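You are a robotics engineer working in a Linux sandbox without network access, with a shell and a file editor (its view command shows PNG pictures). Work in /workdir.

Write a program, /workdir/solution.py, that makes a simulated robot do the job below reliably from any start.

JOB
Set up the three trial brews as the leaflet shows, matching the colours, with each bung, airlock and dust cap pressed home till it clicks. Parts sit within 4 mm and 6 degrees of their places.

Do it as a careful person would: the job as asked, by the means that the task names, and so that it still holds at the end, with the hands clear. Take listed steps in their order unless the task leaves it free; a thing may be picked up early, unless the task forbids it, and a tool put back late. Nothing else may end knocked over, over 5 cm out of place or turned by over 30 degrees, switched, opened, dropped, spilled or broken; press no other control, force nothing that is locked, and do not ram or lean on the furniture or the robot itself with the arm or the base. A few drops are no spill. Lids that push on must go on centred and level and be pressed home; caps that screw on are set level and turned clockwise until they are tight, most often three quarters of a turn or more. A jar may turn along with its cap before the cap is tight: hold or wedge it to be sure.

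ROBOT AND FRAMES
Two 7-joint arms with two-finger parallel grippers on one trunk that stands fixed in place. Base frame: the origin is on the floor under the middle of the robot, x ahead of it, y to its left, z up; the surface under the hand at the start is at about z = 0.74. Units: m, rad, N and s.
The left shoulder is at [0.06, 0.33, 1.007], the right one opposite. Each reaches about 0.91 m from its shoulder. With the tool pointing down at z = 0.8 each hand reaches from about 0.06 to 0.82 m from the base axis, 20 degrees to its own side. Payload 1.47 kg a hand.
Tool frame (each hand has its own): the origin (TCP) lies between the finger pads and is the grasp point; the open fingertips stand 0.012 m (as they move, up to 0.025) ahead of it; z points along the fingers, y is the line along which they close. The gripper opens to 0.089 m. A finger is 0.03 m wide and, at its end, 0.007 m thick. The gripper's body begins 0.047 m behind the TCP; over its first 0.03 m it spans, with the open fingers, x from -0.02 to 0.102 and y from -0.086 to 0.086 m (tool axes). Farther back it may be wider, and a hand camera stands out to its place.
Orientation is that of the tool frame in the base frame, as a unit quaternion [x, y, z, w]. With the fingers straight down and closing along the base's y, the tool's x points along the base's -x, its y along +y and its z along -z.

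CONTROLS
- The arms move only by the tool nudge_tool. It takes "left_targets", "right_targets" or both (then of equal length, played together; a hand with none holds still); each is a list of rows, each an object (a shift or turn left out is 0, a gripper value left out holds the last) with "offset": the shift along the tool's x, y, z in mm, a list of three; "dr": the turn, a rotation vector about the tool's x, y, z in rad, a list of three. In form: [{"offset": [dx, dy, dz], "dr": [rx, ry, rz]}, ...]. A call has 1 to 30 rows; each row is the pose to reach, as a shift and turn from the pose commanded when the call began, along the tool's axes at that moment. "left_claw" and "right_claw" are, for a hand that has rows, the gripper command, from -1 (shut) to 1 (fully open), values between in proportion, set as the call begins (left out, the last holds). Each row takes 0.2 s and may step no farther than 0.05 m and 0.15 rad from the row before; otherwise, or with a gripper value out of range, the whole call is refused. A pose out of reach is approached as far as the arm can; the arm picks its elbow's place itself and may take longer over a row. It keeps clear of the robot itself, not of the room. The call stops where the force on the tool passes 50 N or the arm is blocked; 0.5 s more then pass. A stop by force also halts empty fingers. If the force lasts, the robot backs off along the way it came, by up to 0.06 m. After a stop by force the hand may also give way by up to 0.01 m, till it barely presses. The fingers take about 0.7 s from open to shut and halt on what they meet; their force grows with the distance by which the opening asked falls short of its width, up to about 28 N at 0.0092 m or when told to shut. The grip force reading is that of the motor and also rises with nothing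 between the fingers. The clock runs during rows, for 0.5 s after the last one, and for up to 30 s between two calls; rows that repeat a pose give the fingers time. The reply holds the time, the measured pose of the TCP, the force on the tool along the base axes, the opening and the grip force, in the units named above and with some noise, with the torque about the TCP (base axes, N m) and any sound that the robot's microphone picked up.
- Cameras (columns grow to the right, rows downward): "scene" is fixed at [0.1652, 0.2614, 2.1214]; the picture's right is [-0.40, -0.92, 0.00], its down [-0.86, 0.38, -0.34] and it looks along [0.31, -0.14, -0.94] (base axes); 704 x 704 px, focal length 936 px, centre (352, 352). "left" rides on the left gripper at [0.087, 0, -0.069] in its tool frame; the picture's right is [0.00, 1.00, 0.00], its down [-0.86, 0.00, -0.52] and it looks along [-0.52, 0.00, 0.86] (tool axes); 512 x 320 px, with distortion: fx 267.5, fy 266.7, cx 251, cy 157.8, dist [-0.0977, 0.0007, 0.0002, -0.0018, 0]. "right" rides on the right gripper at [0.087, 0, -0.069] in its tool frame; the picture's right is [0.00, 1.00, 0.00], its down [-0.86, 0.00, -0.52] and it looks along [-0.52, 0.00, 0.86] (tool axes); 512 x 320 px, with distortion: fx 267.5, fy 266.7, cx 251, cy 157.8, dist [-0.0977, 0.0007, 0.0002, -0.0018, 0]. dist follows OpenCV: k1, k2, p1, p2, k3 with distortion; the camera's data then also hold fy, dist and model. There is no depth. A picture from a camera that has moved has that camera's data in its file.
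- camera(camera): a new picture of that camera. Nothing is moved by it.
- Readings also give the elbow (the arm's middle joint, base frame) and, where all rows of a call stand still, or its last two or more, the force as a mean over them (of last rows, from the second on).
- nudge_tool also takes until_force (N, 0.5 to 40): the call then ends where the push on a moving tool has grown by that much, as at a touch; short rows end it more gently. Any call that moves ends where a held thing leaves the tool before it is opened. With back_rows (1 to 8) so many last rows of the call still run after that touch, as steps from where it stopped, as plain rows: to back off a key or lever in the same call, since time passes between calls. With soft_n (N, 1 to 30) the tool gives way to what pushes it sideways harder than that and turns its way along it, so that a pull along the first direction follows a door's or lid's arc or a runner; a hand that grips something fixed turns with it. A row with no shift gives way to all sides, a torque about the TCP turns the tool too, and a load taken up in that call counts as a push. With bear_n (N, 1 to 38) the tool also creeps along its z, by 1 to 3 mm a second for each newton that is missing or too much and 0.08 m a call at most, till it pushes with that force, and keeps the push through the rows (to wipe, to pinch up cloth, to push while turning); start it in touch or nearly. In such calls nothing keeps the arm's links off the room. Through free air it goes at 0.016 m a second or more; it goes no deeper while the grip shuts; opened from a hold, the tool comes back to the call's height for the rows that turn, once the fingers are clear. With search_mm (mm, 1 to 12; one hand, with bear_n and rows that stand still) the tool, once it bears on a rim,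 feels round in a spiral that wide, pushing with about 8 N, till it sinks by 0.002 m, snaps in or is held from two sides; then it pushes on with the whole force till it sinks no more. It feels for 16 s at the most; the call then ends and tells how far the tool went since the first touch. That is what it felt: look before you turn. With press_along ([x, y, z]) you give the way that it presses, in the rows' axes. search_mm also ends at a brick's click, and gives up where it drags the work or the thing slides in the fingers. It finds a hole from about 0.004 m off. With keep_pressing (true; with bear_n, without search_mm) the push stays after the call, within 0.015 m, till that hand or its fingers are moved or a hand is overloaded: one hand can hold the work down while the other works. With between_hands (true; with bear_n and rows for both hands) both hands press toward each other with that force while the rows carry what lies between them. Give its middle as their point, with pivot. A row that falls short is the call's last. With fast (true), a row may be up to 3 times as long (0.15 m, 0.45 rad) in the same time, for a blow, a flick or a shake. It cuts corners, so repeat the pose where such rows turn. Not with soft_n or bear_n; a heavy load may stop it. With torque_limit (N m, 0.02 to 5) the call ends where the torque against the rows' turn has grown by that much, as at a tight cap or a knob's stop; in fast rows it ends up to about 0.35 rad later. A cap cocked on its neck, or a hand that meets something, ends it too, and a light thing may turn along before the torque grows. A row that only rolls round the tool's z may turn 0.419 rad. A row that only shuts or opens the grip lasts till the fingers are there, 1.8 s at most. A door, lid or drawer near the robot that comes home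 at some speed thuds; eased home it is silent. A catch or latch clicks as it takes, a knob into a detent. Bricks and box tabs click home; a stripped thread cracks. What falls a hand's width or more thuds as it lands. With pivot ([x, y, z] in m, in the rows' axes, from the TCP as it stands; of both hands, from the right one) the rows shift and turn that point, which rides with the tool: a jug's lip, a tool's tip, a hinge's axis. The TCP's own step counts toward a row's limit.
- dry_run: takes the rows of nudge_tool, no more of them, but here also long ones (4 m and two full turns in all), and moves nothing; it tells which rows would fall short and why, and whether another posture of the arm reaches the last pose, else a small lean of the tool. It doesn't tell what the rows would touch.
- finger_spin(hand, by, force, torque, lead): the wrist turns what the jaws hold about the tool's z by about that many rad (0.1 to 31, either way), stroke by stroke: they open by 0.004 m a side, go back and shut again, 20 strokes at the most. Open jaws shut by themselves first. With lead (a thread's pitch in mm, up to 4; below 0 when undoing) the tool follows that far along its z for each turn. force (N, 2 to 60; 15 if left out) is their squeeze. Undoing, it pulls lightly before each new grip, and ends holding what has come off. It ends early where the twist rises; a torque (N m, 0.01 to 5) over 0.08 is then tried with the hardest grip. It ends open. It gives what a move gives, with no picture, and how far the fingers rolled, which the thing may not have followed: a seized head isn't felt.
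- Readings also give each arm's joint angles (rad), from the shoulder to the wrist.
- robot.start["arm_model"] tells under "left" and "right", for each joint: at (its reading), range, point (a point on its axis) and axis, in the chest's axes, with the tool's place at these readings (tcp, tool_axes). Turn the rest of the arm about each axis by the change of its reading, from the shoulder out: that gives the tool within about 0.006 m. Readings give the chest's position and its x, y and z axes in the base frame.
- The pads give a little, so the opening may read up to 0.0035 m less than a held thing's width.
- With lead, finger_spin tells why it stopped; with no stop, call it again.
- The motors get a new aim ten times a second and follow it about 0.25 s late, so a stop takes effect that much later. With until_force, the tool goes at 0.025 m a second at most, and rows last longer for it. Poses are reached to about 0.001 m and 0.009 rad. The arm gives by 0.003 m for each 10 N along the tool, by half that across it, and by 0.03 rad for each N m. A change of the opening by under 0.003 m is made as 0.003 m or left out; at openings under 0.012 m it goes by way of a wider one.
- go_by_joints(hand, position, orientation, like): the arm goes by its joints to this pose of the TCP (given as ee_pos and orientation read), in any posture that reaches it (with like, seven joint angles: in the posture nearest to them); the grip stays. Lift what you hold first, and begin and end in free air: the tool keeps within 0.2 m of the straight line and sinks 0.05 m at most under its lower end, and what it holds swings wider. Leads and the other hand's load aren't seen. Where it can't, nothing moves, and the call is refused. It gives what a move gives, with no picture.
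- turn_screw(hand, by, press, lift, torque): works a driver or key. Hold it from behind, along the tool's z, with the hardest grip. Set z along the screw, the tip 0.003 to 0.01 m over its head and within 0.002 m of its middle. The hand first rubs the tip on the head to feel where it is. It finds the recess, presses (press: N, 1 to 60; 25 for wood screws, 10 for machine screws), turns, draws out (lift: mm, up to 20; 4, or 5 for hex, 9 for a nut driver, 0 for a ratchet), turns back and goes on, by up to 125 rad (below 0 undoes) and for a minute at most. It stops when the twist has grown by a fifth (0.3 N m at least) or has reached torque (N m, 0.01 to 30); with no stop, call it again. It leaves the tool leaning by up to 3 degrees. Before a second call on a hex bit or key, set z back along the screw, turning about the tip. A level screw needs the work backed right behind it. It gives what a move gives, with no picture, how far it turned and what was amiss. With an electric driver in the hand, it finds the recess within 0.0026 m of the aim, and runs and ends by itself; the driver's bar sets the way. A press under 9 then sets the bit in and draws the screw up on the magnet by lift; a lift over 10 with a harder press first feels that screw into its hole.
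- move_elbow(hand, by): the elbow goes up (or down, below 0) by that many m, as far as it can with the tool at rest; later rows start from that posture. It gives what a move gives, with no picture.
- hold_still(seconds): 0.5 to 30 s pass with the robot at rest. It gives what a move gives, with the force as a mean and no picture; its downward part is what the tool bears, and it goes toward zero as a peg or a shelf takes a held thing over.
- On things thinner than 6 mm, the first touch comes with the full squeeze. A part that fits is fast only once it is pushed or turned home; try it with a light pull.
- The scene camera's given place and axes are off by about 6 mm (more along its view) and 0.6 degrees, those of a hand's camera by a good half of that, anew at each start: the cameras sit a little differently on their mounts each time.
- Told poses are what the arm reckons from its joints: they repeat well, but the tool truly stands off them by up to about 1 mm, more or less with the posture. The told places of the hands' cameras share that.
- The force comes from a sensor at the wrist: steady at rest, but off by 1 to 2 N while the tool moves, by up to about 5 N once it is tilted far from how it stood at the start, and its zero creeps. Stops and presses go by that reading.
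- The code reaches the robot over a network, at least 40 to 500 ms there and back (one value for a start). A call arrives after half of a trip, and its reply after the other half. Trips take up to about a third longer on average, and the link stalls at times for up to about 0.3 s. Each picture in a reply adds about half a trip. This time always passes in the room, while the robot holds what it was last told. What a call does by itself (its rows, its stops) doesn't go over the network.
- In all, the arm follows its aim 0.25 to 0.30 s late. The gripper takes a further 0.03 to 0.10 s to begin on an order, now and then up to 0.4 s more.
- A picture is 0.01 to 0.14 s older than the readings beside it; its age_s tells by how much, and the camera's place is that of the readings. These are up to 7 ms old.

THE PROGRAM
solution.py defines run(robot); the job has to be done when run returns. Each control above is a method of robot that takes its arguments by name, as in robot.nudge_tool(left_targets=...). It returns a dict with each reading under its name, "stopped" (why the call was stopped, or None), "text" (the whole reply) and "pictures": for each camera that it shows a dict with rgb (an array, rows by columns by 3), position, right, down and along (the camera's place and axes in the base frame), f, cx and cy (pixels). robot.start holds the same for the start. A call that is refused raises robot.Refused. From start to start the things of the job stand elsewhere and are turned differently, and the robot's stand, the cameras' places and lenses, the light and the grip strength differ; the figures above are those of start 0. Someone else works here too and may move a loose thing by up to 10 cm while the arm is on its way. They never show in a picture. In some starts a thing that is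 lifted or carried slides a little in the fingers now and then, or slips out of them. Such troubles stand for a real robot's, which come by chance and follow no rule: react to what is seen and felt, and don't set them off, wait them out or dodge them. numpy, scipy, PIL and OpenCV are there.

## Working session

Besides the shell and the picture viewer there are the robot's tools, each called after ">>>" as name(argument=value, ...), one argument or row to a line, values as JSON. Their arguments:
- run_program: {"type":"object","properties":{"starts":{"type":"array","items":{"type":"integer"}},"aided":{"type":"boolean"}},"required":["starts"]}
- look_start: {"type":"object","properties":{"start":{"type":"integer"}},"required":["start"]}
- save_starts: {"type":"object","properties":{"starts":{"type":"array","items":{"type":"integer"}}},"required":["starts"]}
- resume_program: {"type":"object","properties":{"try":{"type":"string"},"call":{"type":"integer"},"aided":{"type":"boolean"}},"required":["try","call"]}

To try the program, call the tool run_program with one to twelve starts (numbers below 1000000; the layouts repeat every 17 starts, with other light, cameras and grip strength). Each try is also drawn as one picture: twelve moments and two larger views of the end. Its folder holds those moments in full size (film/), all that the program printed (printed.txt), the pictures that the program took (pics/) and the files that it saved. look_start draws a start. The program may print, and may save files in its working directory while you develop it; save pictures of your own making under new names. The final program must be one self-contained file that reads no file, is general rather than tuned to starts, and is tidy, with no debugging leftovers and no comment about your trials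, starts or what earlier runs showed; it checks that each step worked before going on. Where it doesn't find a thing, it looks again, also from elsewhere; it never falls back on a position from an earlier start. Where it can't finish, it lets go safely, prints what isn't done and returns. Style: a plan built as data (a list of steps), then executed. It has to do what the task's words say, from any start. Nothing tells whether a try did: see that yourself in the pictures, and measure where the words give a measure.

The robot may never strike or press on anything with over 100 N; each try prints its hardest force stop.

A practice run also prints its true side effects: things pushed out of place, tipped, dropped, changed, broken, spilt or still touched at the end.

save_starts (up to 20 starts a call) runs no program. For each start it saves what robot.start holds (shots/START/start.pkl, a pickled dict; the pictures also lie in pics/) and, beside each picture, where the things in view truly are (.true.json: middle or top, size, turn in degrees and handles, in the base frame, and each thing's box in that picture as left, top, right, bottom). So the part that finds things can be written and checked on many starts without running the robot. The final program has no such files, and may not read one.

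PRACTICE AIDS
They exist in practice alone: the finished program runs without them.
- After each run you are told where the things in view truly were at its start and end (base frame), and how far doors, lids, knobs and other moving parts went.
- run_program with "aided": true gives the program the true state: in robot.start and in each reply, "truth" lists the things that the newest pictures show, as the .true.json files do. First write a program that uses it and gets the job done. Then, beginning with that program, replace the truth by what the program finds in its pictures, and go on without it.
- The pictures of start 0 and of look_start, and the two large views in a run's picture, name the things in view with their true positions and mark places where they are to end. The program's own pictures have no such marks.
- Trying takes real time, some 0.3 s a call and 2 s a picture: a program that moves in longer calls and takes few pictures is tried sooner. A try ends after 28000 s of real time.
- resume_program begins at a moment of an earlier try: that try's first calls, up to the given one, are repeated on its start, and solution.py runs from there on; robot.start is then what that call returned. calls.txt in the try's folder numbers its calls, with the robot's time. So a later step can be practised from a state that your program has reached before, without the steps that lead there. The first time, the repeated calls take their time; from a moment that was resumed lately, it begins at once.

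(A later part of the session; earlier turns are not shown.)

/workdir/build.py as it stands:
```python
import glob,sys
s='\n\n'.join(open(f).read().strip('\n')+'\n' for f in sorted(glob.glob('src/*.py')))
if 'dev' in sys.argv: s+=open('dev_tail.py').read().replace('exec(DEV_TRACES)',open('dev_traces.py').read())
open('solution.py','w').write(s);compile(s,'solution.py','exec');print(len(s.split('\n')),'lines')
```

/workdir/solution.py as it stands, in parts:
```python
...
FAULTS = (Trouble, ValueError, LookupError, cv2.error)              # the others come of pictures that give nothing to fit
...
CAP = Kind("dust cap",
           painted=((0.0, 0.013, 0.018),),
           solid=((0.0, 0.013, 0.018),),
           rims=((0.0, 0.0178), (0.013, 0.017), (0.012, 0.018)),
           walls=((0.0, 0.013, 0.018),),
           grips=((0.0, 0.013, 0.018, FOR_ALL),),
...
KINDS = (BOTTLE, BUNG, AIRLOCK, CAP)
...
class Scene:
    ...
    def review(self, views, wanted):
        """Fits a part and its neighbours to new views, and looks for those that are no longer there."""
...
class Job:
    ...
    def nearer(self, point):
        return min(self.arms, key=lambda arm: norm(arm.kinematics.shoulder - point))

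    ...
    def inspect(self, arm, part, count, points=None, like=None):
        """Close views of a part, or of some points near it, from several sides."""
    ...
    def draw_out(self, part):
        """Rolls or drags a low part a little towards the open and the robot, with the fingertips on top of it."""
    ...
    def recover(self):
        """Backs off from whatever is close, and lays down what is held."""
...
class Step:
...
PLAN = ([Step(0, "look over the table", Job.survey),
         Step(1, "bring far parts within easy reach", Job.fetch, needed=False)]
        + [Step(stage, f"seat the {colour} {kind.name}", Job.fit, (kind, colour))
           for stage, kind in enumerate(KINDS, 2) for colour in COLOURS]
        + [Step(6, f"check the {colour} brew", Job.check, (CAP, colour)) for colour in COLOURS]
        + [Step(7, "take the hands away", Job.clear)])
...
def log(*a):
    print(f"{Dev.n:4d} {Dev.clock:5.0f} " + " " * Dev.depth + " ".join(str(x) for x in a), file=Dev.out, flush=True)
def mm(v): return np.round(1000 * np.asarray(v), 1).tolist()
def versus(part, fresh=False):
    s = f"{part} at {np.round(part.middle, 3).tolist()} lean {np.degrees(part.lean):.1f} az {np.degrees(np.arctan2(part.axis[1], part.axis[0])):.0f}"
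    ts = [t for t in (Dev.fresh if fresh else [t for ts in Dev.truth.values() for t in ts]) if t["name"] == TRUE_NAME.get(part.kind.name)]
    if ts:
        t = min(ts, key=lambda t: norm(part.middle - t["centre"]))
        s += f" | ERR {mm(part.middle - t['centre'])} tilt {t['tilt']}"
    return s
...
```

```bash
cd /workdir; cat src/k_job.py; cat exp10_tail.py
```

```text
# ----------------------------------------------------------------------------------------------
# The job
# ----------------------------------------------------------------------------------------------
SURVEY = ((0.44, -0.13, -30, 50), (0.43, -0.34, 30, 50), (0.62, -0.24, 0, 40), (0.64, -0.32, 60, 5), (0.70, -0.45, -60, 5))
SURVEY_HEIGHT = 1.16        # of the camera; above: its x and y and the tool's azimuth and lean, for the right hand
HOPS = np.vstack([np.zeros(3), 0.0018 * heading(circle(6)[[0, 3, 1, 4, 2, 5]]), 0.0036 * heading(circle(10))])
TOUCH_FORCE, PROBE_FORCE, HELD_FORCE, PRESS_FORCE = 4, 6, 30, 40
BOTTLE_WEIGHT = 3.9
COCKED = 0.3                # the lean from which a part in its seat is righted before it is pressed
LAID_FROM = 0.008           # how far the fingertips may stand below a small part that is laid down
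STROKE = 0.06               # of the fingertips over a part that they draw into the open
EASY, BEARABLE = 4.5, 6     # costs of carrying a part


@dataclass(eq=False)
class Carry:
    """How to take a part and where to bring it: to its seat, or else to one of some frames on the table."""
    cost: float
    pick: Reach = None
    rests: np.ndarray = None


class Job:
    def __init__(self, robot):
        readings = dict(robot.start)
        self.arms = [Arm(robot, readings, hand) for hand in HANDS]
        self.scene = Scene(self.arms)
        self.calibration = Calibration([arm.camera for arm in self.arms])
        self.first_views = [arm.view() for arm in self.arms]
        self.random = np.random.default_rng(0)
        self.home = set()           # the kinds and colours of the parts that are home
        self.missed = []            # where the fingertips were to be in grips that failed

    # -- Moving about and looking

    def other(self, arm):
        return self.arms[1 - self.arms.index(arm)]

    def nearer(self, point):
        return min(self.arms, key=lambda arm: norm(arm.kinematics.shoulder - point))

    def things(self, arm, without=None):
        """What an arm has to keep clear of while the other is parked, apart from the floor."""
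        other = self.other(arm)
        return self.scene.furniture() + self.scene.parts(without) + [other.body(other.parked)]

    def park(self, arm):
        other = self.other(arm)
        arm.travel(arm.parked, self.scene.floor + self.scene.furniture() + self.scene.parts() + [other.body(other.posture)])

    def send(self, arm, posture):
        self.park(self.other(arm))
        arm.travel(posture, self.things(arm) + self.scene.floor)

    def survey(self):
        """Looks over the whole table with both hands; each further time from other places, and from further in if a wall is close."""
        views, self.first_views = self.first_views, []
        scatter = 0 if views else np.array([0.05, 0.07, 25, 8])
        for arm, side in zip(self.arms[::-1], (1, -1)):
            arm.jaws(WIDE_OPEN)
            for spot in SURVEY:
                for share in np.linspace(0, 1, 4):
                    x, y, azimuth, lean = spot + (1 - share) * scatter * self.random.normal(size=4) + (0, 0.09 * share, 0, 0)
                    axes = leaning(side * np.radians(azimuth), np.radians(lean))
                    tool = pose(axes, (x, side * y, SURVEY_HEIGHT) - axes @ arm.camera.on_tool[:3, 3])
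                    postures, strain = arm.kinematics.solve(tool[None])
                    if np.isfinite(strain[0]) and arm.room(postures, self.things(arm) + self.scene.floor)[1][0] > 0.02:
                        with contextlib.suppress(NoWay):
                            self.send(arm, postures[0])
                            views.append(arm.look())
                            break
        if self.scene.table is None:
            for view in views:
                self.calibration.add(view)
            self.calibration.solve()
            tune(views)
        self.scene.take_in(views)

    def inspect(self, arm, part, count, points=None, like=None):
        """Close views of a part, or of some points near it, from several sides."""
        blockers = self.scene.furniture() + self.scene.parts(without=part)
        postures, costs, sights = viewpoints(arm, part.hull() if points is None else points,
                                             self.things(arm) + self.scene.floor, blockers, like)
        views = []
        while len(views) < count and np.isfinite(costs).any():
            best = np.argmin(costs + 0.3 * norm(postures - arm.posture))
            costs[best] = np.inf
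            with contextlib.suppress(NoWay):
                self.send(arm, postures[best])
                views.append(self.look_past(arm))
                costs += 3 * ramp(angle_between(sights, sights[best]), 1.1, 0)
        if not views:
            raise Trouble(f"there is no way to look at the {part}")
        return views

    def look_past(self, arm):
        """A view without what the hand holds; from it, the place of that in the fingers is measured."""
        view = arm.look()
        if arm.held:
            held = fit_in_hand(view, arm.held)
            if credibility([view], held.moved(view.tool)) < ABSENT:
                raise Slip(f"the {held} is not seen in the fingers")
            arm.held, view = held, masked(view, [held.moved(view.tool)])
        self.calibration.add(view)
        return view

    def watch(self, arm, views, kind, colour):
        """Views of a seat, and what they show below it. Where the given ones don't show that, it looks over the whole holder."""
        with contextlib.suppress(Trouble):
            return views, self.scene.follow(views, kind, colour)
        points = np.array([self.scene.holder.dot(own).top + 0.003 * UP for own in COLOURS]
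                          + [self.scene.seat(BOTTLE, own).top for own in COLOURS])
        doubted, self.scene.doubted = self.scene.doubted, True
        views = self.inspect(arm, self.scene.seat(BOTTLE, colour), 3, points)
        below = self.scene.follow(views, kind, colour)
        self.scene.doubted = doubted
        return views, below

    def examine(self, arm, kind, colour):
        """The uppermost part of a brew as close views show it. If it isn't there, it counts as lost."""
        views, below = self.watch(arm, self.inspect(arm, self.scene.brew(colour), 3), kind, colour)
        if below:
            part = Part.standing(kind, colour, below.top - 0.7 * kind.sinks * below.axis, below.axis)
            near = self.scene.of(views, part)
            rocking = np.c_[np.eye(3)[:2] * 0.35 * kind.height, np.eye(3)[:2]]
            cocked = fit_outline(near, part, np.vstack([0.05 * SLIDING, 0.15 * UNTURNED[2:], 0.3 * rocking]))
            fits = [fit_edges(near, start, np.diag([0.0015, 0.0015, rise, 0.08, 0.08, 0.08])[:5])
                    for start, rise in ((part, 0.004), (cocked, 0.001))]
            scores = [credibility(near, fit) - penalty for fit, penalty in zip(fits, (0, 0.04))]
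            part = fits[np.argmax(scores)] if max(scores) > CREDIBLE else None
        else:
            part = self.scene.fit_brew(views, self.scene.brew(colour))
        if not part:
            self.scene.placed[colour].remove(kind)
            self.home.discard((kind, colour))
            raise Trouble(f"the {colour} {kind.name} was not found")
        return part

    # -- Choosing how to carry a part

    def beneath(self, colour):
        return [self.scene.brew(colour)] if self.scene.placed[colour] else []

    def puts(self, arm, options, goals, close, carried=None):
        things = [thing for thing in self.things(arm, without=carried)
                  if not any(isinstance(thing, Part) and overlap(thing, near) for near in close)]
        return reaches(arm, goals, options, things, self.scene.floor, close)

    def choose(self, part, viewer, rests=None):
        """The best way to carry a part to its seat, or to one of some frames; the hand that has seen it is preferred."""
        uses = [FOR_ALL] + [FOR_UPRIGHT] * int(part.lean < 0.2) + [FOR_SHIFTING] * (rests is not None)
        options = [hold for hold in holds(part.kind) if hold.use in uses]
        goals, close = (self.scene.seat(part.kind, part.colour).frame @ SPINS, self.beneath(part.colour)) if rests is None else (rests, [])
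        carries = [Carry(np.inf)]
        for arm in self.arms:
            picks = reaches(arm, part.frame @ SPINS, options, self.things(arm, without=part), self.scene.floor, [part],
                            shunned=self.missed)
            picks = {pick.hold: pick for pick in best_of_families(picks)}
            carries += [Carry(picks[put.hold].cost + put.cost - put.hold.cost - (arm is viewer), picks[put.hold], rests)
                        for put in self.puts(arm, list(picks), goals, close, part)]
        return min(carries, key=lambda carry: carry.cost + self.random.normal(0, 0.05))

    def resting_frames(self, kind, leans):
        """Frames of a part at some leans on free spots of the table."""
        parts = [Part(kind, "", np.zeros(3), axis) for lean in leans
                 for axis in heading(np.pi + np.radians((0, -30, 30, -60, 60, -90, 90)) if lean else [0]) * np.sin(lean) + UP * np.cos(lean)]
        return np.concatenate([shifted(part.frame, spot + (LAID_FROM * (kind != BOTTLE) - part.lowest) * UP) @ SPINS
                               for spot in self.scene.free_spots(2) for part in parts])

    def detour(self, part, viewer):
        """The best way to carry a part to a free spot. Standing is preferred, as it is then the easiest to seat."""
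        carries = {lean: self.choose(part, viewer, self.resting_frames(part.kind, [lean])) for lean in part.kind.rests}
        return carries[min(carries, key=lambda lean: carries[lean].cost + 2 * lean)]

    def prepare(self, kind, colour, bearable):
        """A part, close views of it by the hand that is to take it, and the way to carry it.

        It goes by way of the table where the cost of the straight way is more than bearable."""
        self.calibration.solve()
        viewer = views = None
        for _ in range(6):
            if (kind, colour) not in self.scene.loose:
                raise Trouble(f"the {colour} {kind.name} is no longer where it was")
            part = self.scene.loose[kind, colour]
            carry = self.choose(part, viewer) if bearable else Carry(np.inf)
            if carry.cost > bearable:
                detour = self.detour(part, viewer)
                carry = detour if detour.cost + 2 < carry.cost else carry
            if viewer and (not carry.pick or carry.pick.arm is viewer):
                return part, views, carry
            viewer = carry.pick.arm if carry.pick else self.nearer(part.middle)
            views = self.inspect(viewer, part, 3)
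            self.scene.review(views, part)
            now = self.scene.loose.get((kind, colour))
            viewer = viewer if now and norm(now.middle - part.middle) < 0.02 else None
        raise Trouble(f"the {colour} {kind.name} is not seen clearly")

    # -- Taking and setting down

    def take(self, part, views, reach):
        """Comes down just over a part, sees that it is still there, and lifts it."""
        arm = reach.arm
        arm.jaws(reach.opening)
        self.send(arm, reach.posture)
        tips = apply(reach.tool, grid((-0.016, 0.016), (-reach.opening / 2, reach.opening / 2), [fingertip(reach.opening)]))
        share = np.clip((part.highest + 0.006 - tips[:, 2].min()) / reach.way[2], 0.3, 1)
        arm.move(shifted(reach.tool, share * reach.way))
        last = self.scene.of([arm.look()], part)
        now = fit_edges(self.scene.of(views, part) + last, part, 0.05 * UNTURNED)
        if last and credibility(last, now) < ABSENT:
            arm.move(shifted(reach.tool, reach.way), within=0.01)
            raise Trouble(f"the {part} is no longer where it was")
        goal = shifted(reach.tool, now.middle - part.middle)
        arm.move(shifted(goal, share * reach.way))
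        arm.line(goal, step=0.01, until_force=TOUCH_FORCE)
        arrived = norm(arm.tool[:3, 3] - goal[:3, 3]) < 0.004
        inside = now.moved(np.linalg.inv(arm.tool))
        if arrived:
            arm.jaws(0)
        if not arrived or not -0.007 < arm.gap - reach.hold.width < 0.004:
            self.missed += list(fingertips(goal, reach.hold.width))
            self.let_go(reach)
            raise Trouble(f"the fingers missed the {part}")
        axis = unit(inside.axis * (1, 0, 1)) if abs(inside.axis[1]) < 0.7 else unit(inside.axis * (0, 1, 0))
        arm.held = replace(inside, middle=inside.middle * (1, 0, 1), axis=axis)
        del self.scene.loose[part.kind, part.colour]
        arm.rise(HOVER * UP)
        self.look_past(arm)

    def let_go(self, reach):
        reach.arm.held = None
        reach.arm.jaws(reach.opening)
        reach.arm.rise(reach.way)

    def replan(self, arm, goals, close):
        """The best way to set down what an arm holds, as it truly lies in the fingers."""
        hold = Hold(np.linalg.inv(arm.held.frame), arm.gap + (0.005 if arm.held.kind == BUNG else 0.001), FOR_ALL, 0, ())
        found = self.puts(arm, [hold], goals, close) or self.puts(arm, [hold], shifted(goals, 0.004 * UP), close)
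        if not found:
            raise Trouble(f"there is no way to set down the {arm.held}")
        return found[0]

    def set_aside(self, arm, goals):
        """Lays what an arm holds on a free spot of the table."""
        reach = self.replan(arm, goals, [])
        self.send(arm, reach.posture)
        arm.line(shifted(reach.tool, -(LAID_FROM + 0.008) * UP), until_force=TOUCH_FORCE)
        part = arm.held.moved(arm.tool)
        self.scene.loose[part.kind, part.colour] = part
        self.let_go(reach)

    def shift(self, kind, colour):
        """Moves a part to a free spot. Tells whether there was a way."""
        part, views, carry = self.prepare(kind, colour, bearable=0)
        if carry.pick:
            self.take(part, views, carry.pick)
            self.set_aside(carry.pick.arm, carry.rests)
        return carry.pick is not None

    def make_room(self, part):
        """Moves the nearest neighbour of a part out of its way, or else the part itself."""
        for other in sorted(self.scene.loose.values(), key=lambda other: norm(other.middle - part.middle))[1:4]:
            if norm(other.middle - part.middle) < 0.15 and self.shift(other.kind, other.colour):
                return
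        self.draw_out(part)

    def draw_out(self, part):
        """Rolls or drags a low part a little towards the open and the robot, with the fingertips on top of it."""
        around, ways = self.scene.furniture() + self.scene.parts(without=part), heading(circle(24))
        middles, radii = part.balls()
        way = ways[np.argmax(clearance(around, middles + 0.5 * STROKE * ways[:, None], radii, 0.03)
                             + 0.03 * ways @ unit(self.nearer(part.middle).kinematics.shoulder - part.middle)
                             + self.random.normal(0, 0.003, len(ways)))]
< truncated lines 274-292 >
...tion=0.5 * STROKE * way))
        arm.rise(reach.way)

    def urgent(self, part):
        """Whether a part beyond the holder can't go straight to its seat in its turn, and is as easy to move now as then."""
        later = copy.copy(self)
        later.scene = self.scene.later(part.kind)
        if part.middle[0] < self.scene.holder.frame[0, 3] or later.choose(part, None).cost < EASY:
            return False
        rests = self.resting_frames(part.kind, part.kind.rests)
        return self.choose(part, None, rests).cost < later.choose(part, None, rests).cost + 1

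    # -- Seating a part

    def place(self, kind, colour):
        """Takes a part to its seat, by way of the table if it can't be gripped as it lies."""
        for detours in range(5):
            part, views, carry = self.prepare(kind, colour, bearable=BEARABLE + 3 * detours)
            seat = self.scene.seat(kind, colour)
            if norm((part.foot - seat.foot) * (1, 1, 0.4)) < 0.005 and part.lean < 0.15:
                del self.scene.loose[kind, colour]
                return
            if not carry.pick:
                self.make_room(part)
                continue
            self.take(part, views, carry.pick)
            if carry.rests is None:
                return self.insert(carry.pick.arm, kind, colour)
            self.set_aside(carry.pick.arm, carry.rests)
        raise Trouble(f"there is no way to bring the {colour} {kind.name} to its place")

    def aim(self, reach, kind, colour, attempt):
        """Looks at a seat, in turn from near the start of a reach and from all round.

        Gives the part as it is to sit, and the tool's pose for that."""
        arm, holder, like = reach.arm, self.scene.holder, None if attempt % 2 else shifted(reach.tool, reach.way)
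        if kind == BOTTLE:
            mark, points = holder.dot(colour), np.array([holder.dot(own).top + 0.003 * UP for own in COLOURS + (colour, colour)])
        else:
            mark = self.scene.brew(colour)
            points = mark.hull()[mark.hull()[:, 2] > HOLDER_TOP + 0.03]
        _, below = self.watch(arm, self.inspect(arm, mark, 3 if attempt else 2, points, like), kind, colour)
        seat = Part.standing(kind, colour, below.top - kind.sinks * below.axis, below.axis) if below else self.scene.seat(kind, colour)
        held = arm.held.moved(reach.tool)
        swing = turn(unit(np.cross(held.axis, seat.axis)) * angle_between(held.axis, seat.axis))
        return seat, pose(swing @ reach.tool[:3, :3], seat.foot + swing @ (reach.tool[:3, 3] - held.foot))

    def insert(self, arm, kind, colour):
        """Sets what an arm holds into its seat, and pushes it home if it clicks there."""
        for attempt in range(3):
            reach = self.replan(arm, self.scene.seat(kind, colour).frame @ SPINS, self.beneath(colour))
            seat, seated = self.aim(reach, kind, colour, attempt)
            if norm(seated[:3, 3] - reach.tool[:3, 3]) > 0.015 or norm(turn_of(seated[:3, :3].T @ reach.tool[:3, :3])) > 0.15:
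                continue
            self.send(arm, reach.posture)
            try:
                stays = self.set_in(arm, seat, seated, (HOPS if attempt else HOPS[:7]) * (2 if kind == BOTTLE else 1))
            except Slip as slip:
                print(f"At its seat, {slip}")
                stays = True
            if stays:
                self.scene.placed[colour].append(kind)
                return self.let_go(reach)
        raise Trouble(f"the {colour} {kind.name} would not go in")

    def set_in(self, arm, seat, seated, hops):
        """Lowers a part into its seat and pushes. Tells whether it is to stay there.

        One that doesn't go in is lifted off again, unless the weight shows that its bottle comes along."""
        kind, unloaded = seat.kind, arm.force
        if self.enter(arm, seated, kind, hops):
            if kind == BOTTLE or self.push(arm, seated, HELD_FORCE):
                self.home.add((kind, seat.colour))
                return True
            self.look_past(arm)
            if arm.held.moved(arm.tool).foot[2] < seat.foot[2] + kind.sinks - 0.003:
                return True
        lowest = arm.tool
        arm.move(shifted(lowest, 0.015 * UP), within=0.003)
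        if arm.force[2] < unloaded[2] - BOTTLE_WEIGHT / 2:
            arm.line(lowest, step=0.004, until_force=PROBE_FORCE)
            return True
        arm.move(shifted(seated, HOVER * UP), within=0.01)
        return False

    def probe(self, arm, seated, kind):
        """Lowers a part gently towards its seat. Gives how deep it has gone in."""
        arm.move(shifted(seated, (kind.sinks + 0.005) * UP), within=0.0007)
        arm.line(shifted(seated, -0.006 * UP), step=0.003, until_force=PROBE_FORCE)
        return kind.sinks - (arm.tool[2, 3] - seated[2, 3])

    def enter(self, arm, seated, kind, hops):
        """Tries places close to a seat till a part goes in and doesn't land on the rim. Tells whether it did."""
        depths, enough = [], 0.0025 if kind == BUNG else 0.5 * kind.sinks
        for hop in hops:
            depths.append(self.probe(arm, shifted(seated, hop), kind))
            if depths[-1] > max(depths[:-1], default=-np.inf) - 0.001 and max(depths[-1], depths[-1] - min(depths)) > enough:
                return depths[-1] < kind.sinks + 0.0045
            arm.line(shifted(arm.tool, (max(depths[-1], 0) + 0.005) * UP))
            if max(depths) - min(depths) > enough:
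                return self.probe(arm, shifted(seated, hops[np.argmax(depths)]), kind) > max(depths) - 0.001
        return False

    def push(self, arm, seated, force):
        """Pushes down bit by bit till there is a click, and eases off again. Tells whether there was one."""
        clicks, start, unloaded, sent = arm.clicks, arm.tool, arm.force, np.zeros(3)
        for _ in range(16):
            load, now = arm.force - unloaded, arm.tool[:3, 3]
            if arm.clicks > clicks or load[2] > force or now[2] < seated[2, 3] - 0.007:
                break
            step = (0.6 * (start[:3, 3] - now) + 0.0003 * load) * (1, 1, 0) - 0.004 * UP
            stopped = arm.line(pose(blend(arm.tool, start, 0.6)[:3, :3], now + step))
            sent = arm.tool[:3, 3] - start[:3, 3] if stopped else sent + step
            if stopped:
                break
        arm.line(shifted(arm.tool, 0.85 * (arm.tool[:3, 3] - start[:3, 3] - sent)))
        return arm.clicks > clicks

    def reach_top(self, part, frames, options, spare):
        """The ways for either hand to reach the top of a part or a brew, the best first."""
        found = [reach for arm in self.arms
                 for reach in reaches(arm, frames, options, self.things(arm, without=part), self.scene.floor, [],
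                                      openings=((spare, 0.0),))]
        if not found:
            raise Trouble(f"there is no way to reach the {part}")
        return sorted(found, key=lambda reach: reach.cost)

    def straighten(self, part):
        """Grips the uppermost part of a brew as it leans, rights it over its well, and pushes it down."""
        key, azimuth = (part.kind, part.colour), np.arctan2(part.axis[1], part.axis[0])
        seat, swing = self.scene.seat(*key), turn(min(part.lean, 0.5) * heading(azimuth + np.pi / 2))
        proud = max(part.middle[2] - seat.middle[2], 0)
        leant = pose(swing, part.middle - swing @ (seat.middle + proud * UP))
        frames = leant @ level([(*seat.foot[:2], azimuth + side * np.pi / 2) for side in (-1, 1)], seat.foot[2] + proud)
        options = [hold for hold in holds(part.kind) if hold.use == FOR_ALL]
        reach = self.reach_top(self.scene.brew(part.colour), frames, options, 0.016)[0]
        arm, righted = reach.arm, np.linalg.inv(leant) @ reach.tool
        arm.jaws(reach.opening)
        self.send(arm, reach.posture)
        if not arm.line(reach.tool, until_force=TOUCH_FORCE):
            arm.jaws(0)
            arm.line(righted, step=0.002)
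            reach.way = HOVER * UP
            if self.push(arm, shifted(righted, -proud * UP), HELD_FORCE):
                self.home.add(key)
        self.let_go(reach)

    def press(self, kind, colour):
        """Presses a part home from above with the fingertips. One that is cocked is righted."""
        seat = self.scene.seat(kind, colour)
        reach = self.reach_top(self.scene.brew(colour), pose(position=seat.top) @ SPINS, presses(45, PRESSING_GAP), 0.0)[0]
        arm, part = reach.arm, self.examine(reach.arm, kind, colour)
        if part.lean < COCKED:
            seated = shifted(reach.tool, (part.top - seat.top) * (1, 1, 0))
            arm.jaws(PRESSING_GAP)
            self.send(arm, reach.posture)
            arm.move(shifted(seated, (kind.sinks + 0.008) * UP))
            arm.line(shifted(seated, -0.004 * UP), step=0.004, until_force=PROBE_FORCE)
            clicked = self.push(arm, seated, PRESS_FORCE)
            arm.rise(reach.way)
            if clicked:
                return
            part = self.examine(arm, kind, colour)
        if part.top[2] > seat.top[2] + 0.0015 or part.lean > 0.1:
            self.straighten(part)
            if (kind, colour) not in self.home:
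                raise Trouble(f"the {seat} has not clicked")

    # -- The steps

    def fetch(self):
        """Brings parts that the brews may shut in to free spots; twice over, as one may be in the way of another."""
        if self.scene.doubted:
            self.survey()
        for _, kind, colour in itertools.product(range(2), KINDS[1:], COLOURS):
            if (kind, colour) in self.scene.loose and self.urgent(self.scene.loose[kind, colour]):
                self.shift(kind, colour)

    def fit(self, kind, colour):
        """Brings a part to its seat and sees that it is home. One that isn't on the table may have fallen into its seat."""
        if self.scene.doubted or (kind, colour) in self.scene.missing():
            self.survey()
        if (kind, colour) in self.scene.loose:
            self.place(kind, colour)
        if kind not in self.scene.placed[colour]:
            self.scene.placed[colour].append(kind)
        if (kind, colour) not in self.home:
            if kind == BOTTLE:
                self.examine(self.nearer(self.scene.holder.well(colour)), kind, colour)
            else:
                self.press(kind, colour)
            self.home.add((kind, colour))

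    def check(self, kind, colour):
        """Sees that a brew stands complete and upright, up to its last part."""
        if self.scene.doubted:
            self.survey()
        part = self.examine(self.nearer(self.scene.holder.well(colour)), kind, colour)
        off = part.top - self.scene.seat(kind, colour).top
        if norm(off[:2]) > 0.0035:
            self.straighten(part)
            raise Trouble(f"the {colour} brew leans")
        if off[2] > 0.003:
            self.home.discard((kind, colour))
            raise Trouble(f"the {colour} {kind.name} is not home")

    def clear(self):
        """Takes the hands away from the work."""
        for arm in self.arms:
            self.park(arm)

    def recover(self):
        """Backs off from whatever is close, and lays down what is held."""
        for arm in self.arms:
            with contextlib.suppress(*FAULTS):
                if arm.room(arm.posture, self.scene.floor + self.scene.furniture() + self.scene.parts())[1][0] < 0.025:
                    arm.rise(0.05 * UP)
            rests = arm.held.kind.rests if arm.held else ()
            for leans in (rests[:1], rests, (0, np.pi / 3), (0, np.pi / 3, np.pi)):
                with contextlib.suppress(*FAULTS):
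                    if arm.held:
                        self.set_aside(arm, self.resting_frames(arm.held.kind, leans))
            if arm.held:
                with contextlib.suppress(*FAULTS):
                    arm.line(shifted(arm.tool, (TABLE - arm.tool[2, 3]) * UP), until_force=TOUCH_FORCE)
                    arm.held = None
                    arm.jaws(arm.gap + 0.015)
                    arm.rise(HOVER * UP)
        self.scene.doubted |= bool(self.scene.missing())


# ----------------------------------------------------------------------------------------------
# The plan. As on the leaflet: all bottles, all bungs, all airlocks, all dust caps.
# ----------------------------------------------------------------------------------------------
TRIES = 8


@dataclass(frozen=True)
class Step:
    stage: int              # the steps of one stage may be taken in any order
    words: str
    action: object
    part: tuple = ()        # its kind and colour
    needed: bool = True


PLAN = ([Step(0, "look over the table", Job.survey),
         Step(1, "bring far parts within easy reach", Job.fetch, needed=False)]
        + [Step(stage, f"seat the {colour} {kind.name}", Job.fit, (kind, colour))
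           for stage, kind in enumerate(KINDS, 2) for colour in COLOURS]
        + [Step(6, f"check the {colour} brew", Job.check, (CAP, colour)) for colour in COLOURS]
        + [Step(7, "take the hands away", Job.clear)])


def run(robot):
    job, done, troubles = Job(robot), set(), {step: [] for step in PLAN}

    def due(step):
        """Whether a step is still to be tried, and all that it builds on is done."""
        earlier = [other for other in PLAN if other.needed and other.stage < step.stage and other.part[1:] in ((), step.part[1:])]
        return step not in done and len(troubles[step]) < TRIES and (step is PLAN[-1] or done.issuperset(earlier))

    def order(step):
        """Within a stage, parts that lie come first: the hand needs the most room to seat them."""
        return step.stage, len(troubles[step]) // 2, -getattr(job.scene.loose.get(step.part), "lean", 0)

    while any(map(due, PLAN)):
        step = min(filter(due, PLAN), key=order)
        try:
            step.action(job, *step.part)
            done.add(step)
        except FAULTS as trouble:
            print(f"Setback in trying to {step.words}: {trouble}")
            troubles[step].append(str(trouble))
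            job.recover()
            done = {other for other in done if not other.part or other.part in job.home}
    for step in PLAN:
        if step.needed and step not in done:
            print(f"Not done: {step.words}", *troubles[step][-1:], sep="; ")

dev_run = run
PLAN[:] = [step for step in PLAN if step.stage in (0, 7) or step.part in ((BUNG, "blue"), (AIRLOCK, "blue"))]
_init = Job.__init__
def init(s, robot):
    _init(s, robot)
    s.scene.placed = {c: [BOTTLE, BUNG] for c in COLOURS}; s.scene.placed["blue"].remove(BUNG)
    s.home = {(k, c) for c in COLOURS for k in s.scene.placed[c]}
Job.__init__ = init
Scene.filled = property(lambda s: [c for c in COLOURS if s.placed[c]] if s.holder else [])
def run(robot):
    class Shim:
        start = dict(robot.start, pictures={h: robot.camera(camera=h)["pictures"][h] for h in HANDS})
        def __getattr__(s, name): return getattr(robot, name)
    dev_run(Shim())
```

>>> resume_program(
  try="052_start15",
  call=809,
  aided=true,
)

```text
start 15: the program ran to its end; ended at 1417 s after 308 calls; force stops 0; side effects: none; picture: runs/053_start15/film.png
truly, at the start (base frame, m): bottle holder middle [0.587, 0.041, 0.76], turned 173.0 degrees; trial bottle middle [0.6, 0.258, 0.817], turned -90.0 degrees; trial bottle middle [0.526, 0.181, 0.817], turned -25.0 degrees; trial bottle middle [0.477, 0.3, 0.817], turned 180.0 degrees; bored bung middle [0.467, -0.341, 0.764], turned 115.0 degrees; airlock middle [0.688, -0.102, 0.754], turned -93.0 degrees; dust cap middle [0.535, -0.314, 0.756], turned 79.0 degrees; bored bung middle [0.465, -0.194, 0.764], turned 21.0 degrees; airlock middle [0.459, -0.259, 0.765], turned 22.0 degrees; dust cap middle [0.488, -0.409, 0.754], turned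 -177.0 degrees; bored bung middle [0.555, -0.379, 0.764], turned 3.0 degrees; airlock middle [0.721, -0.401, 0.755], turned 178.0 degrees; dust cap middle [0.566, -0.247, 0.756], turned 36.0 degrees; bottle board middle [0.534, 0.267, 0.745], turned -116.0 degrees; airlock board middle [0.555, -0.298, 0.756], turned -94.0 degrees
truly, at the end (base frame, m): bottle holder middle [0.587, 0.041, 0.76], turned 173.0 degrees; trial bottle middle [0.677, 0.031, 0.821], turned -90.0 degrees; trial bottle middle [0.587, 0.042, 0.821], turned -45.0 degrees; trial bottle middle [0.498, 0.052, 0.821], turned 135.0 degrees; bored bung middle [0.677, 0.031, 0.89], turned 85.0 degrees; airlock middle [0.688, -0.102, 0.754], turned -93.0 degrees; dust cap middle [0.535, -0.314, 0.756], turned 79.0 degrees; bored bung middle [0.587, 0.042, 0.889], turned -25.0 degrees; airlock middle [0.463, -0.26, 0.764], turned -25.0 degrees; dust cap middle [0.488, -0.409, 0.754], turned -177.0 degrees; bored bung middle [0.498, 0.052, 0.889], turned 163.0 degrees; airlock middle [0.498, 0.052, 0.919], turned 127.0 degrees; dust cap middle [0.566, -0.247, 0.756], turned 36.0 degrees
```

```bash
cd /workdir; cat runs/053_start15/printed.txt | head -30; cut -c1-200 runs/053_start15/log.txt | head -80; sed -n 268,296p src/k_job.py
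```

```text
   0  1036 survey 
  82  1128  = solve 12 views [[-0.2, 0.7, -4.4, -0.9, -2.8, -4.9], [-1.1, 0.5, 1.3, 1.5, -1.0, -5.3]]
  82  1128 = survey missing [] cam [[-0.2, 0.7, -4.4, -0.9, -2.8, -4.9], [-1.1, 0.5, 1.3, 1.5, -1.0, -5.3]]
  82  1128 place blue bung
  82  1128  = solve 12 views [[-0.2, 0.7, -4.4, -0.9, -2.8, -4.9], [-1.1, 0.5, 1.3, 1.5, -1.0, -5.3]]
 105  1175  = prepare blue bung at [0.729, -0.06, 0.756] lean 89.2 az -124 | ERR [-0.6, 1.2, 1.4] tilt 90 cred 1.62 DETOUR 6.3 r fam(0.014, 60, 1) c6.9(h1.4) lean33 az32 op38
 130  1204  = look_past blue bung at [0.73, -0.058, 0.831] lean 88.6 az -124 | ERR [-0.2, 1.8, 0.7] tilt 90 in hand [-3.7, -0.2, 26.1] [ 0.862 -0.    -0.508] gap 0.0239
 130  1204  = take gap 0.0239 in hand [-3.7, -0.2, 26.1] [ 0.862 -0.    -0.508]
 130  1204  set_aside 
 130  1204   = replan r fam() c0.3(h0.0) lean59 az60 op45
 141  1221  = solve 16 views [[-0.5, 0.6, -4.5, -0.5, -2.4, -5.3], [-1.4, 0.2, 0.9, 1.5, -1.3, -4.9]]
 160  1244  = prepare blue bung at [0.37, 0.295, 0.754] lean 0.0 az 0 | ERR [-0.9, -0.3, 0.0] tilt 0 cred 1.42  -0.0 l fam(0.014, 15, -1) c0.8(h0.7) lean15 az180 op46
 172  1258  = look_past blue bung at [0.37, 0.294, 0.827] lean 0.2 az 160 | ERR [-0.9, 0.1, -1.5] tilt 0 in hand [4.1, 0.1, 26.9] [-0.26   0.    -0.966] gap 0.0245
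 172  1258  = take gap 0.0245 in hand [4.1, 0.1, 26.9] [-0.26   0.    -0.966]
 172  1258  = replan l fam() c0.1(h0.0) lean15 az165 op46
 176  1262  = look_past blue bung at [0.482, 0.15, 0.894] lean 0.2 az -66 | ERR [-0.9, 0.3, -1.2] tilt 0 in hand [4.0, 0.1, 26.9] [-0.261  0.    -0.965] gap 0.0245
 180  1266  = look_past blue bung at [0.436, -0.024, 0.894] lean 0.2 az -75 | ERR [-1.0, 0.2, -1.3] tilt 0 in hand [4.1, 0.1, 26.9] [-0.262  0.    -0.965] gap 0.0245
 180  1266  = fit_brew blue bottle at [0.497, 0.052, 0.82] lean 0.3 az -104 | ERR [-0.4, 0.4, -0.6] tilt 0 cred 1.27
 186  1276  = probe 3.6 off [0.2, -0.3] F [0.3, 1.0, 0.6]
 193  1282  !  snap
 194  1282  = push off [-0.2, -0.2, -1.8] F [1.4, 0.2, 2.0] clicked True
 194  1282  = set_in stays True F [1.4 0.2 2. ]
 196  1285 place blue airlock
 196  1285  = solve 22 views [[-0.4, 0.6, -4.7, -0.5, -2.7, -4.9], [-1.5, 0.1, 0.9, 1.4, -1.1, -4.6]]
 215  1305  = prepare blue airlock at [0.184, -0.244, 0.753] lean 90.6 az 164 | ERR [-0.7, -0.5, -1.6] tilt 90 cred 1.38 DETOUR 0.8 l fam('ends', -1) c1.6(h1.0) lean15 az-104 op88
 237  1331  = look_past blue airlock at [0.185, -0.243, 0.828] lean 90.5 az 164 | ERR [-0.5, -0.3, -1.4] tilt 90 in hand [-0.4, 0.7, 11.9] [ 0. -1. -0.] gap 0.072
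 237  1331  = take gap 0.0720 in hand [-0.4, 0.7, 11.9] [ 0. -1. -0.]
 237  1331  set_aside 
 237  1331   = replan l fam() c0.2(h0.0) lean0 az56 op89
 244  1344  = solve 26 views [[-0.4, 0.7, -4.8, -1.4, -2.9, -5.0], [-1.5, -0.1, 1.0, 1.0, -0.9, -4.7]]
 259  1361  = prepare blue airlock at [0.339, -0.169, 0.754] lean 89.6 az 121 | ERR [-0.4, 0.1, -1.2] tilt 90 cred 1.39  0.2 l fam(0.024, 75, -1) c1.0(h0.7) lean15 az-59 op46
 271  1375  = look_past blue airlock at [0.338, -0.17, 0.829] lean 89.6 az 121 | ERR [-0.3, 0.5, -1.2] tilt 90 in hand [9.2, 0.1, 20.4] [-0.966 -0.    -0.258] gap 0.0292
 271  1375  = take gap 0.0292 in hand [9.2, 0.1, 20.4] [-0.966 -0.    -0.258]
 271  1375  = replan l fam() c0.3(h0.0) lean75 az60 op46
 277  1381  = look_past blue airlock at [0.446, 0.083, 0.923] lean 0.1 az 135 | ERR [-0.5, -1.1, -0.8] tilt 0 in hand [9.1, 0.1, 20.4] [-0.966 -0.    -0.258] gap 0.0292
 282  1386  = look_past blue airlock at [0.529, -0.012, 0.922] lean 0.1 az 116 | ERR [-0.7, -0.8, -1.6] tilt 0 in hand [9.1, 0.1, 20.4] [-0.966 -0.    -0.257] gap 0.0292
 282  1386  = fit_brew blue bottle at [0.497, 0.051, 0.82] lean 0.2 az -78 | ERR [-1.0, -0.6, -0.5] tilt 0 cred 1.40
 293  1403  = probe 17.6 off [0.2, 0.8] F [-0.4, -0.3, 2.3]
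 298  1407  !  snap
 299  1408  = push off [0.8, 1.2, 0.8] F [0.2, -0.2, 8.9] clicked True
 299  1408  = set_in stays True F [ 0.2 -0.2  8.9]
 306  1417 END cpu 38 MB 288
        """Rolls or drags a low part a little towards the open and the robot, with the fingertips on top of it."""
        around, ways = self.scene.furniture() + self.scene.parts(without=part), heading(circle(24))
        middles, radii = part.balls()
        way = ways[np.argmax(clearance(around, middles + 0.5 * STROKE * ways[:, None], radii, 0.03)
                             + 0.03 * ways @ unit(self.nearer(part.middle).kinematics.shoulder - part.middle)
                             + self.random.normal(0, 0.003, len(ways)))]
        widest = middles[radii == radii.max()].mean(0)
        frames = pose(position=(*(widest - 0.2 * part.kind.radius * way)[:2], part.highest)) @ SPINS

        def clear_stroke(reach):
            ends = shifted(reach.tool, STROKE * np.array([way / 2, way]))
            postures, reached = reach.arm.kinematics.follow(ends, [reach.posture] * 2)
            return reached.all() and reach.arm.room(postures, self.things(reach.arm, without=part))[1].min() > 0.005

        for arm in self.arms:
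            arm.jaws(DRAWING_GAP)
        found = list(filter(clear_stroke, self.reach_top(part, frames, presses(75, DRAWING_GAP), 0.0)))
        if not found or part.highest > TABLE + 0.07:
            raise Trouble(f"there is no way to take the {part}")
        reach, arm = found[0], found[0].arm
        self.send(arm, reach.posture)
        if arm.line(shifted(reach.tool, -0.012 * UP), step=0.004, until_force=TOUCH_FORCE):
            arm.line(shifted(arm.tool, -0.002 * UP))
            arm.line(shifted(arm.tool, STROKE * way - 0.001 * UP), step=0.01)
            self.scene.loose[part.kind, part.colour] = part.moved(pose(position=0.5 * STROKE * way))
        arm.rise(reach.way)

    def urgent(self, part):
        """Whether a part beyond the holder can't go straight to its seat in its turn, and is as easy to move now as then."""
```

```bash
cd /workdir; cat dev_tail.py | head -80; cat exp6_tail.py; sed -n 1,60p dev_traces.py
```

```text
# ---- dev only
import time, pickle, sys, traceback, os, functools
np.set_printoptions(suppress=True, linewidth=200, precision=3)
TRUE_NAME = {"bottle": "trial bottle", "bung": "bored bung", "airlock": "airlock", "dust cap": "dust cap"}
class Dev:
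    out = None; depth = 0; truth = {}; clock = 0; job = None; n = 0; fresh = []; pics = 0
def log(*a):
    print(f"{Dev.n:4d} {Dev.clock:5.0f} " + " " * Dev.depth + " ".join(str(x) for x in a), file=Dev.out, flush=True)
def mm(v): return np.round(1000 * np.asarray(v), 1).tolist()
def versus(part, fresh=False):
    s = f"{part} at {np.round(part.middle, 3).tolist()} lean {np.degrees(part.lean):.1f} az {np.degrees(np.arctan2(part.axis[1], part.axis[0])):.0f}"
    ts = [t for t in (Dev.fresh if fresh else [t for ts in Dev.truth.values() for t in ts]) if t["name"] == TRUE_NAME.get(part.kind.name)]
    if ts:
        t = min(ts, key=lambda t: norm(part.middle - t["centre"]))
        s += f" | ERR {mm(part.middle - t['centre'])} tilt {t['tilt']}"
    return s
def describe(r):
    if r is None: return None
    T = r.tool
    fam = tuple(x if isinstance(x, (str, int)) else round(float(x), 3) for x in r.hold.family)
    return f"{r.arm.hand[0]} fam{fam} c{r.cost:.1f}(h{r.hold.cost:.1f}) lean{np.degrees(angle_between(T[:3,2],-UP)):.0f} az{np.degrees(np.arctan2(T[1,2],T[0,2])):.0f} op{r.opening*1000:.0f}"
class Proxy:
    def __init__(s, robot, record=True):
        s.robot, s.start, s.Refused = robot, robot.start, robot.Refused
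        s.rec = open("rec.pkl", "wb") if record else None
        s.calls = open("calls.log" if record else os.devnull, "w")
        s.keep(("start", {}, robot.start))
    def keep(s, item):
        name, kw, r = item
        if isinstance(r, dict):
            Dev.clock = r.get("clock", Dev.clock)
            if r.get("truth"):
                Dev.fresh = r["truth"]
                for t in r["truth"]:
                    old = [o for o in Dev.truth.get(t["name"], []) if norm(np.array(o["centre"]) - t["centre"]) > 0.012]
                    Dev.truth[t["name"]] = old + [t]
            r = dict(r, pictures={h: {k: v for k, v in p.items() if k != "rgb"} for h, p in (r.get("pictures") or {}).items()})
        if s.rec: pickle.dump((name, kw, r), s.rec); s.rec.flush()
    def __getattr__(s, name):
        def call(**kw):
            try:
                r = getattr(s.robot, name)(**kw)
            except s.Refused as e:
                s.keep((name, kw, str(e))); print("REFUSED", name, e, file=s.calls); raise
            Dev.n += 1
            s.keep((name, kw, r))
            h = kw.get("hand") or ("left" if "left_targets" in kw else "right")
            if name not in ("camera", "hold_still"):
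                rows = kw.get(h + "_targets")
                brief = {k: v for k, v in kw.items() if k not in ("hand", "like", "orientation", "position", h + "_targets", "press_along")}
                line = f"{name} {h} {len(rows) if rows else ''} {np.round(rows[-1]['offset'], 1).tolist() if rows else ''} {brief} -> {r[h + '_ee_pos']} F{r[h + '_force']} M{r[h + '_ft_torque']} gap {r[h + '_finger_gap']} {r['stopped'] or ''} {r.get('heard') or ''}"
                print(Dev.n, Dev.clock, line, file=s.calls, flush=True)
                if r.get("heard") or (r["stopped"] and "until_force" not in kw): log("!", r["stopped"] or "", r.get("heard") or "")
            return r
        return call
def trace(cls, name, before=None, after=None):
    inner = getattr(cls, name, None)
    if inner is None: return
    @functools.wraps(inner)
    def outer(self, *a, **k):
        if before: log(name, before(self, *a, **k)); Dev.depth += 1
        try:
            r = inner(self, *a, **k)
        except Trouble as e:
            if not getattr(e, "logged", 0): log("TROUBLE in", name, ":", e); e.logged = 1
            raise
        finally:
            if before: Dev.depth -= 1
        if after:
            text = after(self, r, *a, **k)
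            if text: log("=", name, text)
        return r
    setattr(cls, name, outer)
exec(DEV_TRACES)
real_run = run
def run(robot, record=True):
    Dev.out = open("log.txt", "w") if record else sys.stdout
    t0 = time.process_time()

def to_wall(job):
    part = min((p for p in job.scene.loose.values() if p.kind == BOTTLE and p.lean > 1.3), key=lambda p: p.middle[0])
    wall = FLOOR_PLAN[job.scene.table].max(0)[1] + 0.03
    arm = job.arms[0]
    end = pose(leaning(np.pi / 2, np.radians(20)), (part.middle[0], wall - 0.07, 0.792))
    start = shifted(end, (0, part.middle[1] - 0.085 - end[1, 3], 0))
    q, s = arm.kinematics.solve(shifted(start, 0.1 * UP)[None])
    arm.jaws(0.05); job.send(arm, q[0]); arm.move(start)
    for _ in range(2):
        log("shove", arm.line(end, step=0.01, until_force=9), arm.tool[:3, 3])
    arm.rise(np.array([0, -0.02, 0.1]))
    job.survey()
    log([versus(p) for p in job.scene.loose.values() if p.kind == BOTTLE])
PLAN[:] = [PLAN[0], Step(1, "shove", to_wall, needed=False)] + [step for step in PLAN if step.stage in (2, 7)]
trace(Job, "survey", lambda s: setattr(Dev, "job", s) or "", lambda s, r: f"missing {[(k.name, c) for k, c in s.scene.missing()]} cam {[mm(a.camera.error) for a in s.arms]}")
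trace(Job, "place", lambda s, k, c: f"{c} {k.name}")
trace(Job, "press", lambda s, k, c: f"{c} {k.name}")
trace(Job, "make_room", lambda s, p: f"{p}")
trace(Job, "prepare", None, lambda s, r, *a, **k: versus(r[0]) + f" cred {credibility(s.scene.of(r[1], r[0]), r[0]):.2f} {'DETOUR' if r[2].rests is not None else ''} {r[2].cost:.1f} {describe(r[2].pick)}")
trace(Job, "take", None, lambda s, r, p, v, reach: f"gap {reach.arm.gap:.4f} in hand {mm(reach.arm.held.middle)} {reach.arm.held.axis}")
trace(Job, "look_past", None, lambda s, r, arm: arm.held and versus(arm.held.moved(r.tool), True) + f" in hand {mm(arm.held.middle)} {arm.held.axis} gap {arm.gap}")
trace(Job, "check", lambda s, k, c: c)
trace(Job, "replan", None, lambda s, r, *a: describe(r))
trace(Job, "examine", None, lambda s, r, *a: versus(r) if r else "NOT THERE")
trace(Scene, "fit_brew", None, lambda s, r, v, c: r and versus(Part.standing(BOTTLE, c.colour, r.foot, r.axis)) + f" cred {credibility(s.of(v, r), r):.2f}" or "NOT SEEN")
trace(Job, "probe", None, lambda s, r, arm, seated, k: f"{1000 * r:.1f} off {mm(arm.tool[:3, 3] - seated[:3, 3])[:2]} F {arm.read('force')}")
trace(Job, "push", None, lambda s, r, arm, seated, f: f"off {mm(arm.tool[:3, 3] - seated[:3, 3])} F {arm.read('force')} clicked {r}")
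trace(Job, "shift", lambda s, k, c: f"{c} {k.name}")
trace(Job, "straighten", lambda s, p: versus(p))
trace(Job, "set_aside", lambda s, *a: "")
trace(Job, "recover", lambda s, *a: "" if isinstance(sys.exc_info()[1], Trouble) else "CRASH " + traceback.format_exc())
trace(Job, "insert"); trace(Job, "fit")
trace(Arm, "travel")
trace(Calibration, "solve", None, lambda s, r: f"{len(s.features)} views {[mm(c.error) for c in s.cameras]}")
PLAN[:] = [replace(step, action=getattr(Job, step.action.__name__)) for step in PLAN]
trace(Job, "draw_out", lambda s, p: versus(p))
trace(Job, "reach_top", None, lambda s, r, *a: [describe(x) for x in r[:3]])
trace(Job, "set_in", None, lambda s, r, arm, *a: f"stays {r} F {arm.force}")
```

```bash
cd /workdir; cat > exp11_tail.py <<'EOF'

def strokes(job):
    for kind in KINDS:
        parts = sorted((p for p in job.scene.loose.values() if p.kind == kind and (p.lean > 1.0 or kind == CAP)), key=lambda p: -p.middle[0])[:1]
        for part in parts:
            try:
                views = job.inspect(job.nearer(part.middle), part, 2)
                job.scene.review(views, part)
                part = job.scene.loose[part.kind, part.colour]
                job.draw_out(part)
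                now = job.scene.loose[part.kind, part.colour]
                views = job.inspect(job.nearer(now.middle), now, 3)
                job.scene.review(views, now)
                now = job.scene.loose.get((part.kind, part.colour))
                log("MOVED", now and mm(now.middle - part.middle), now and versus(now))
            except FAULTS as e:
                log("FAULT", e); job.recover()
PLAN[:] = [PLAN[0], Step(1, "strokes", strokes, needed=False)] + [step for step in PLAN if step.stage in (7,)]
EOF
python3 build.py dev; cat exp11_tail.py >> solution.py
```

```text
2395 lines
```

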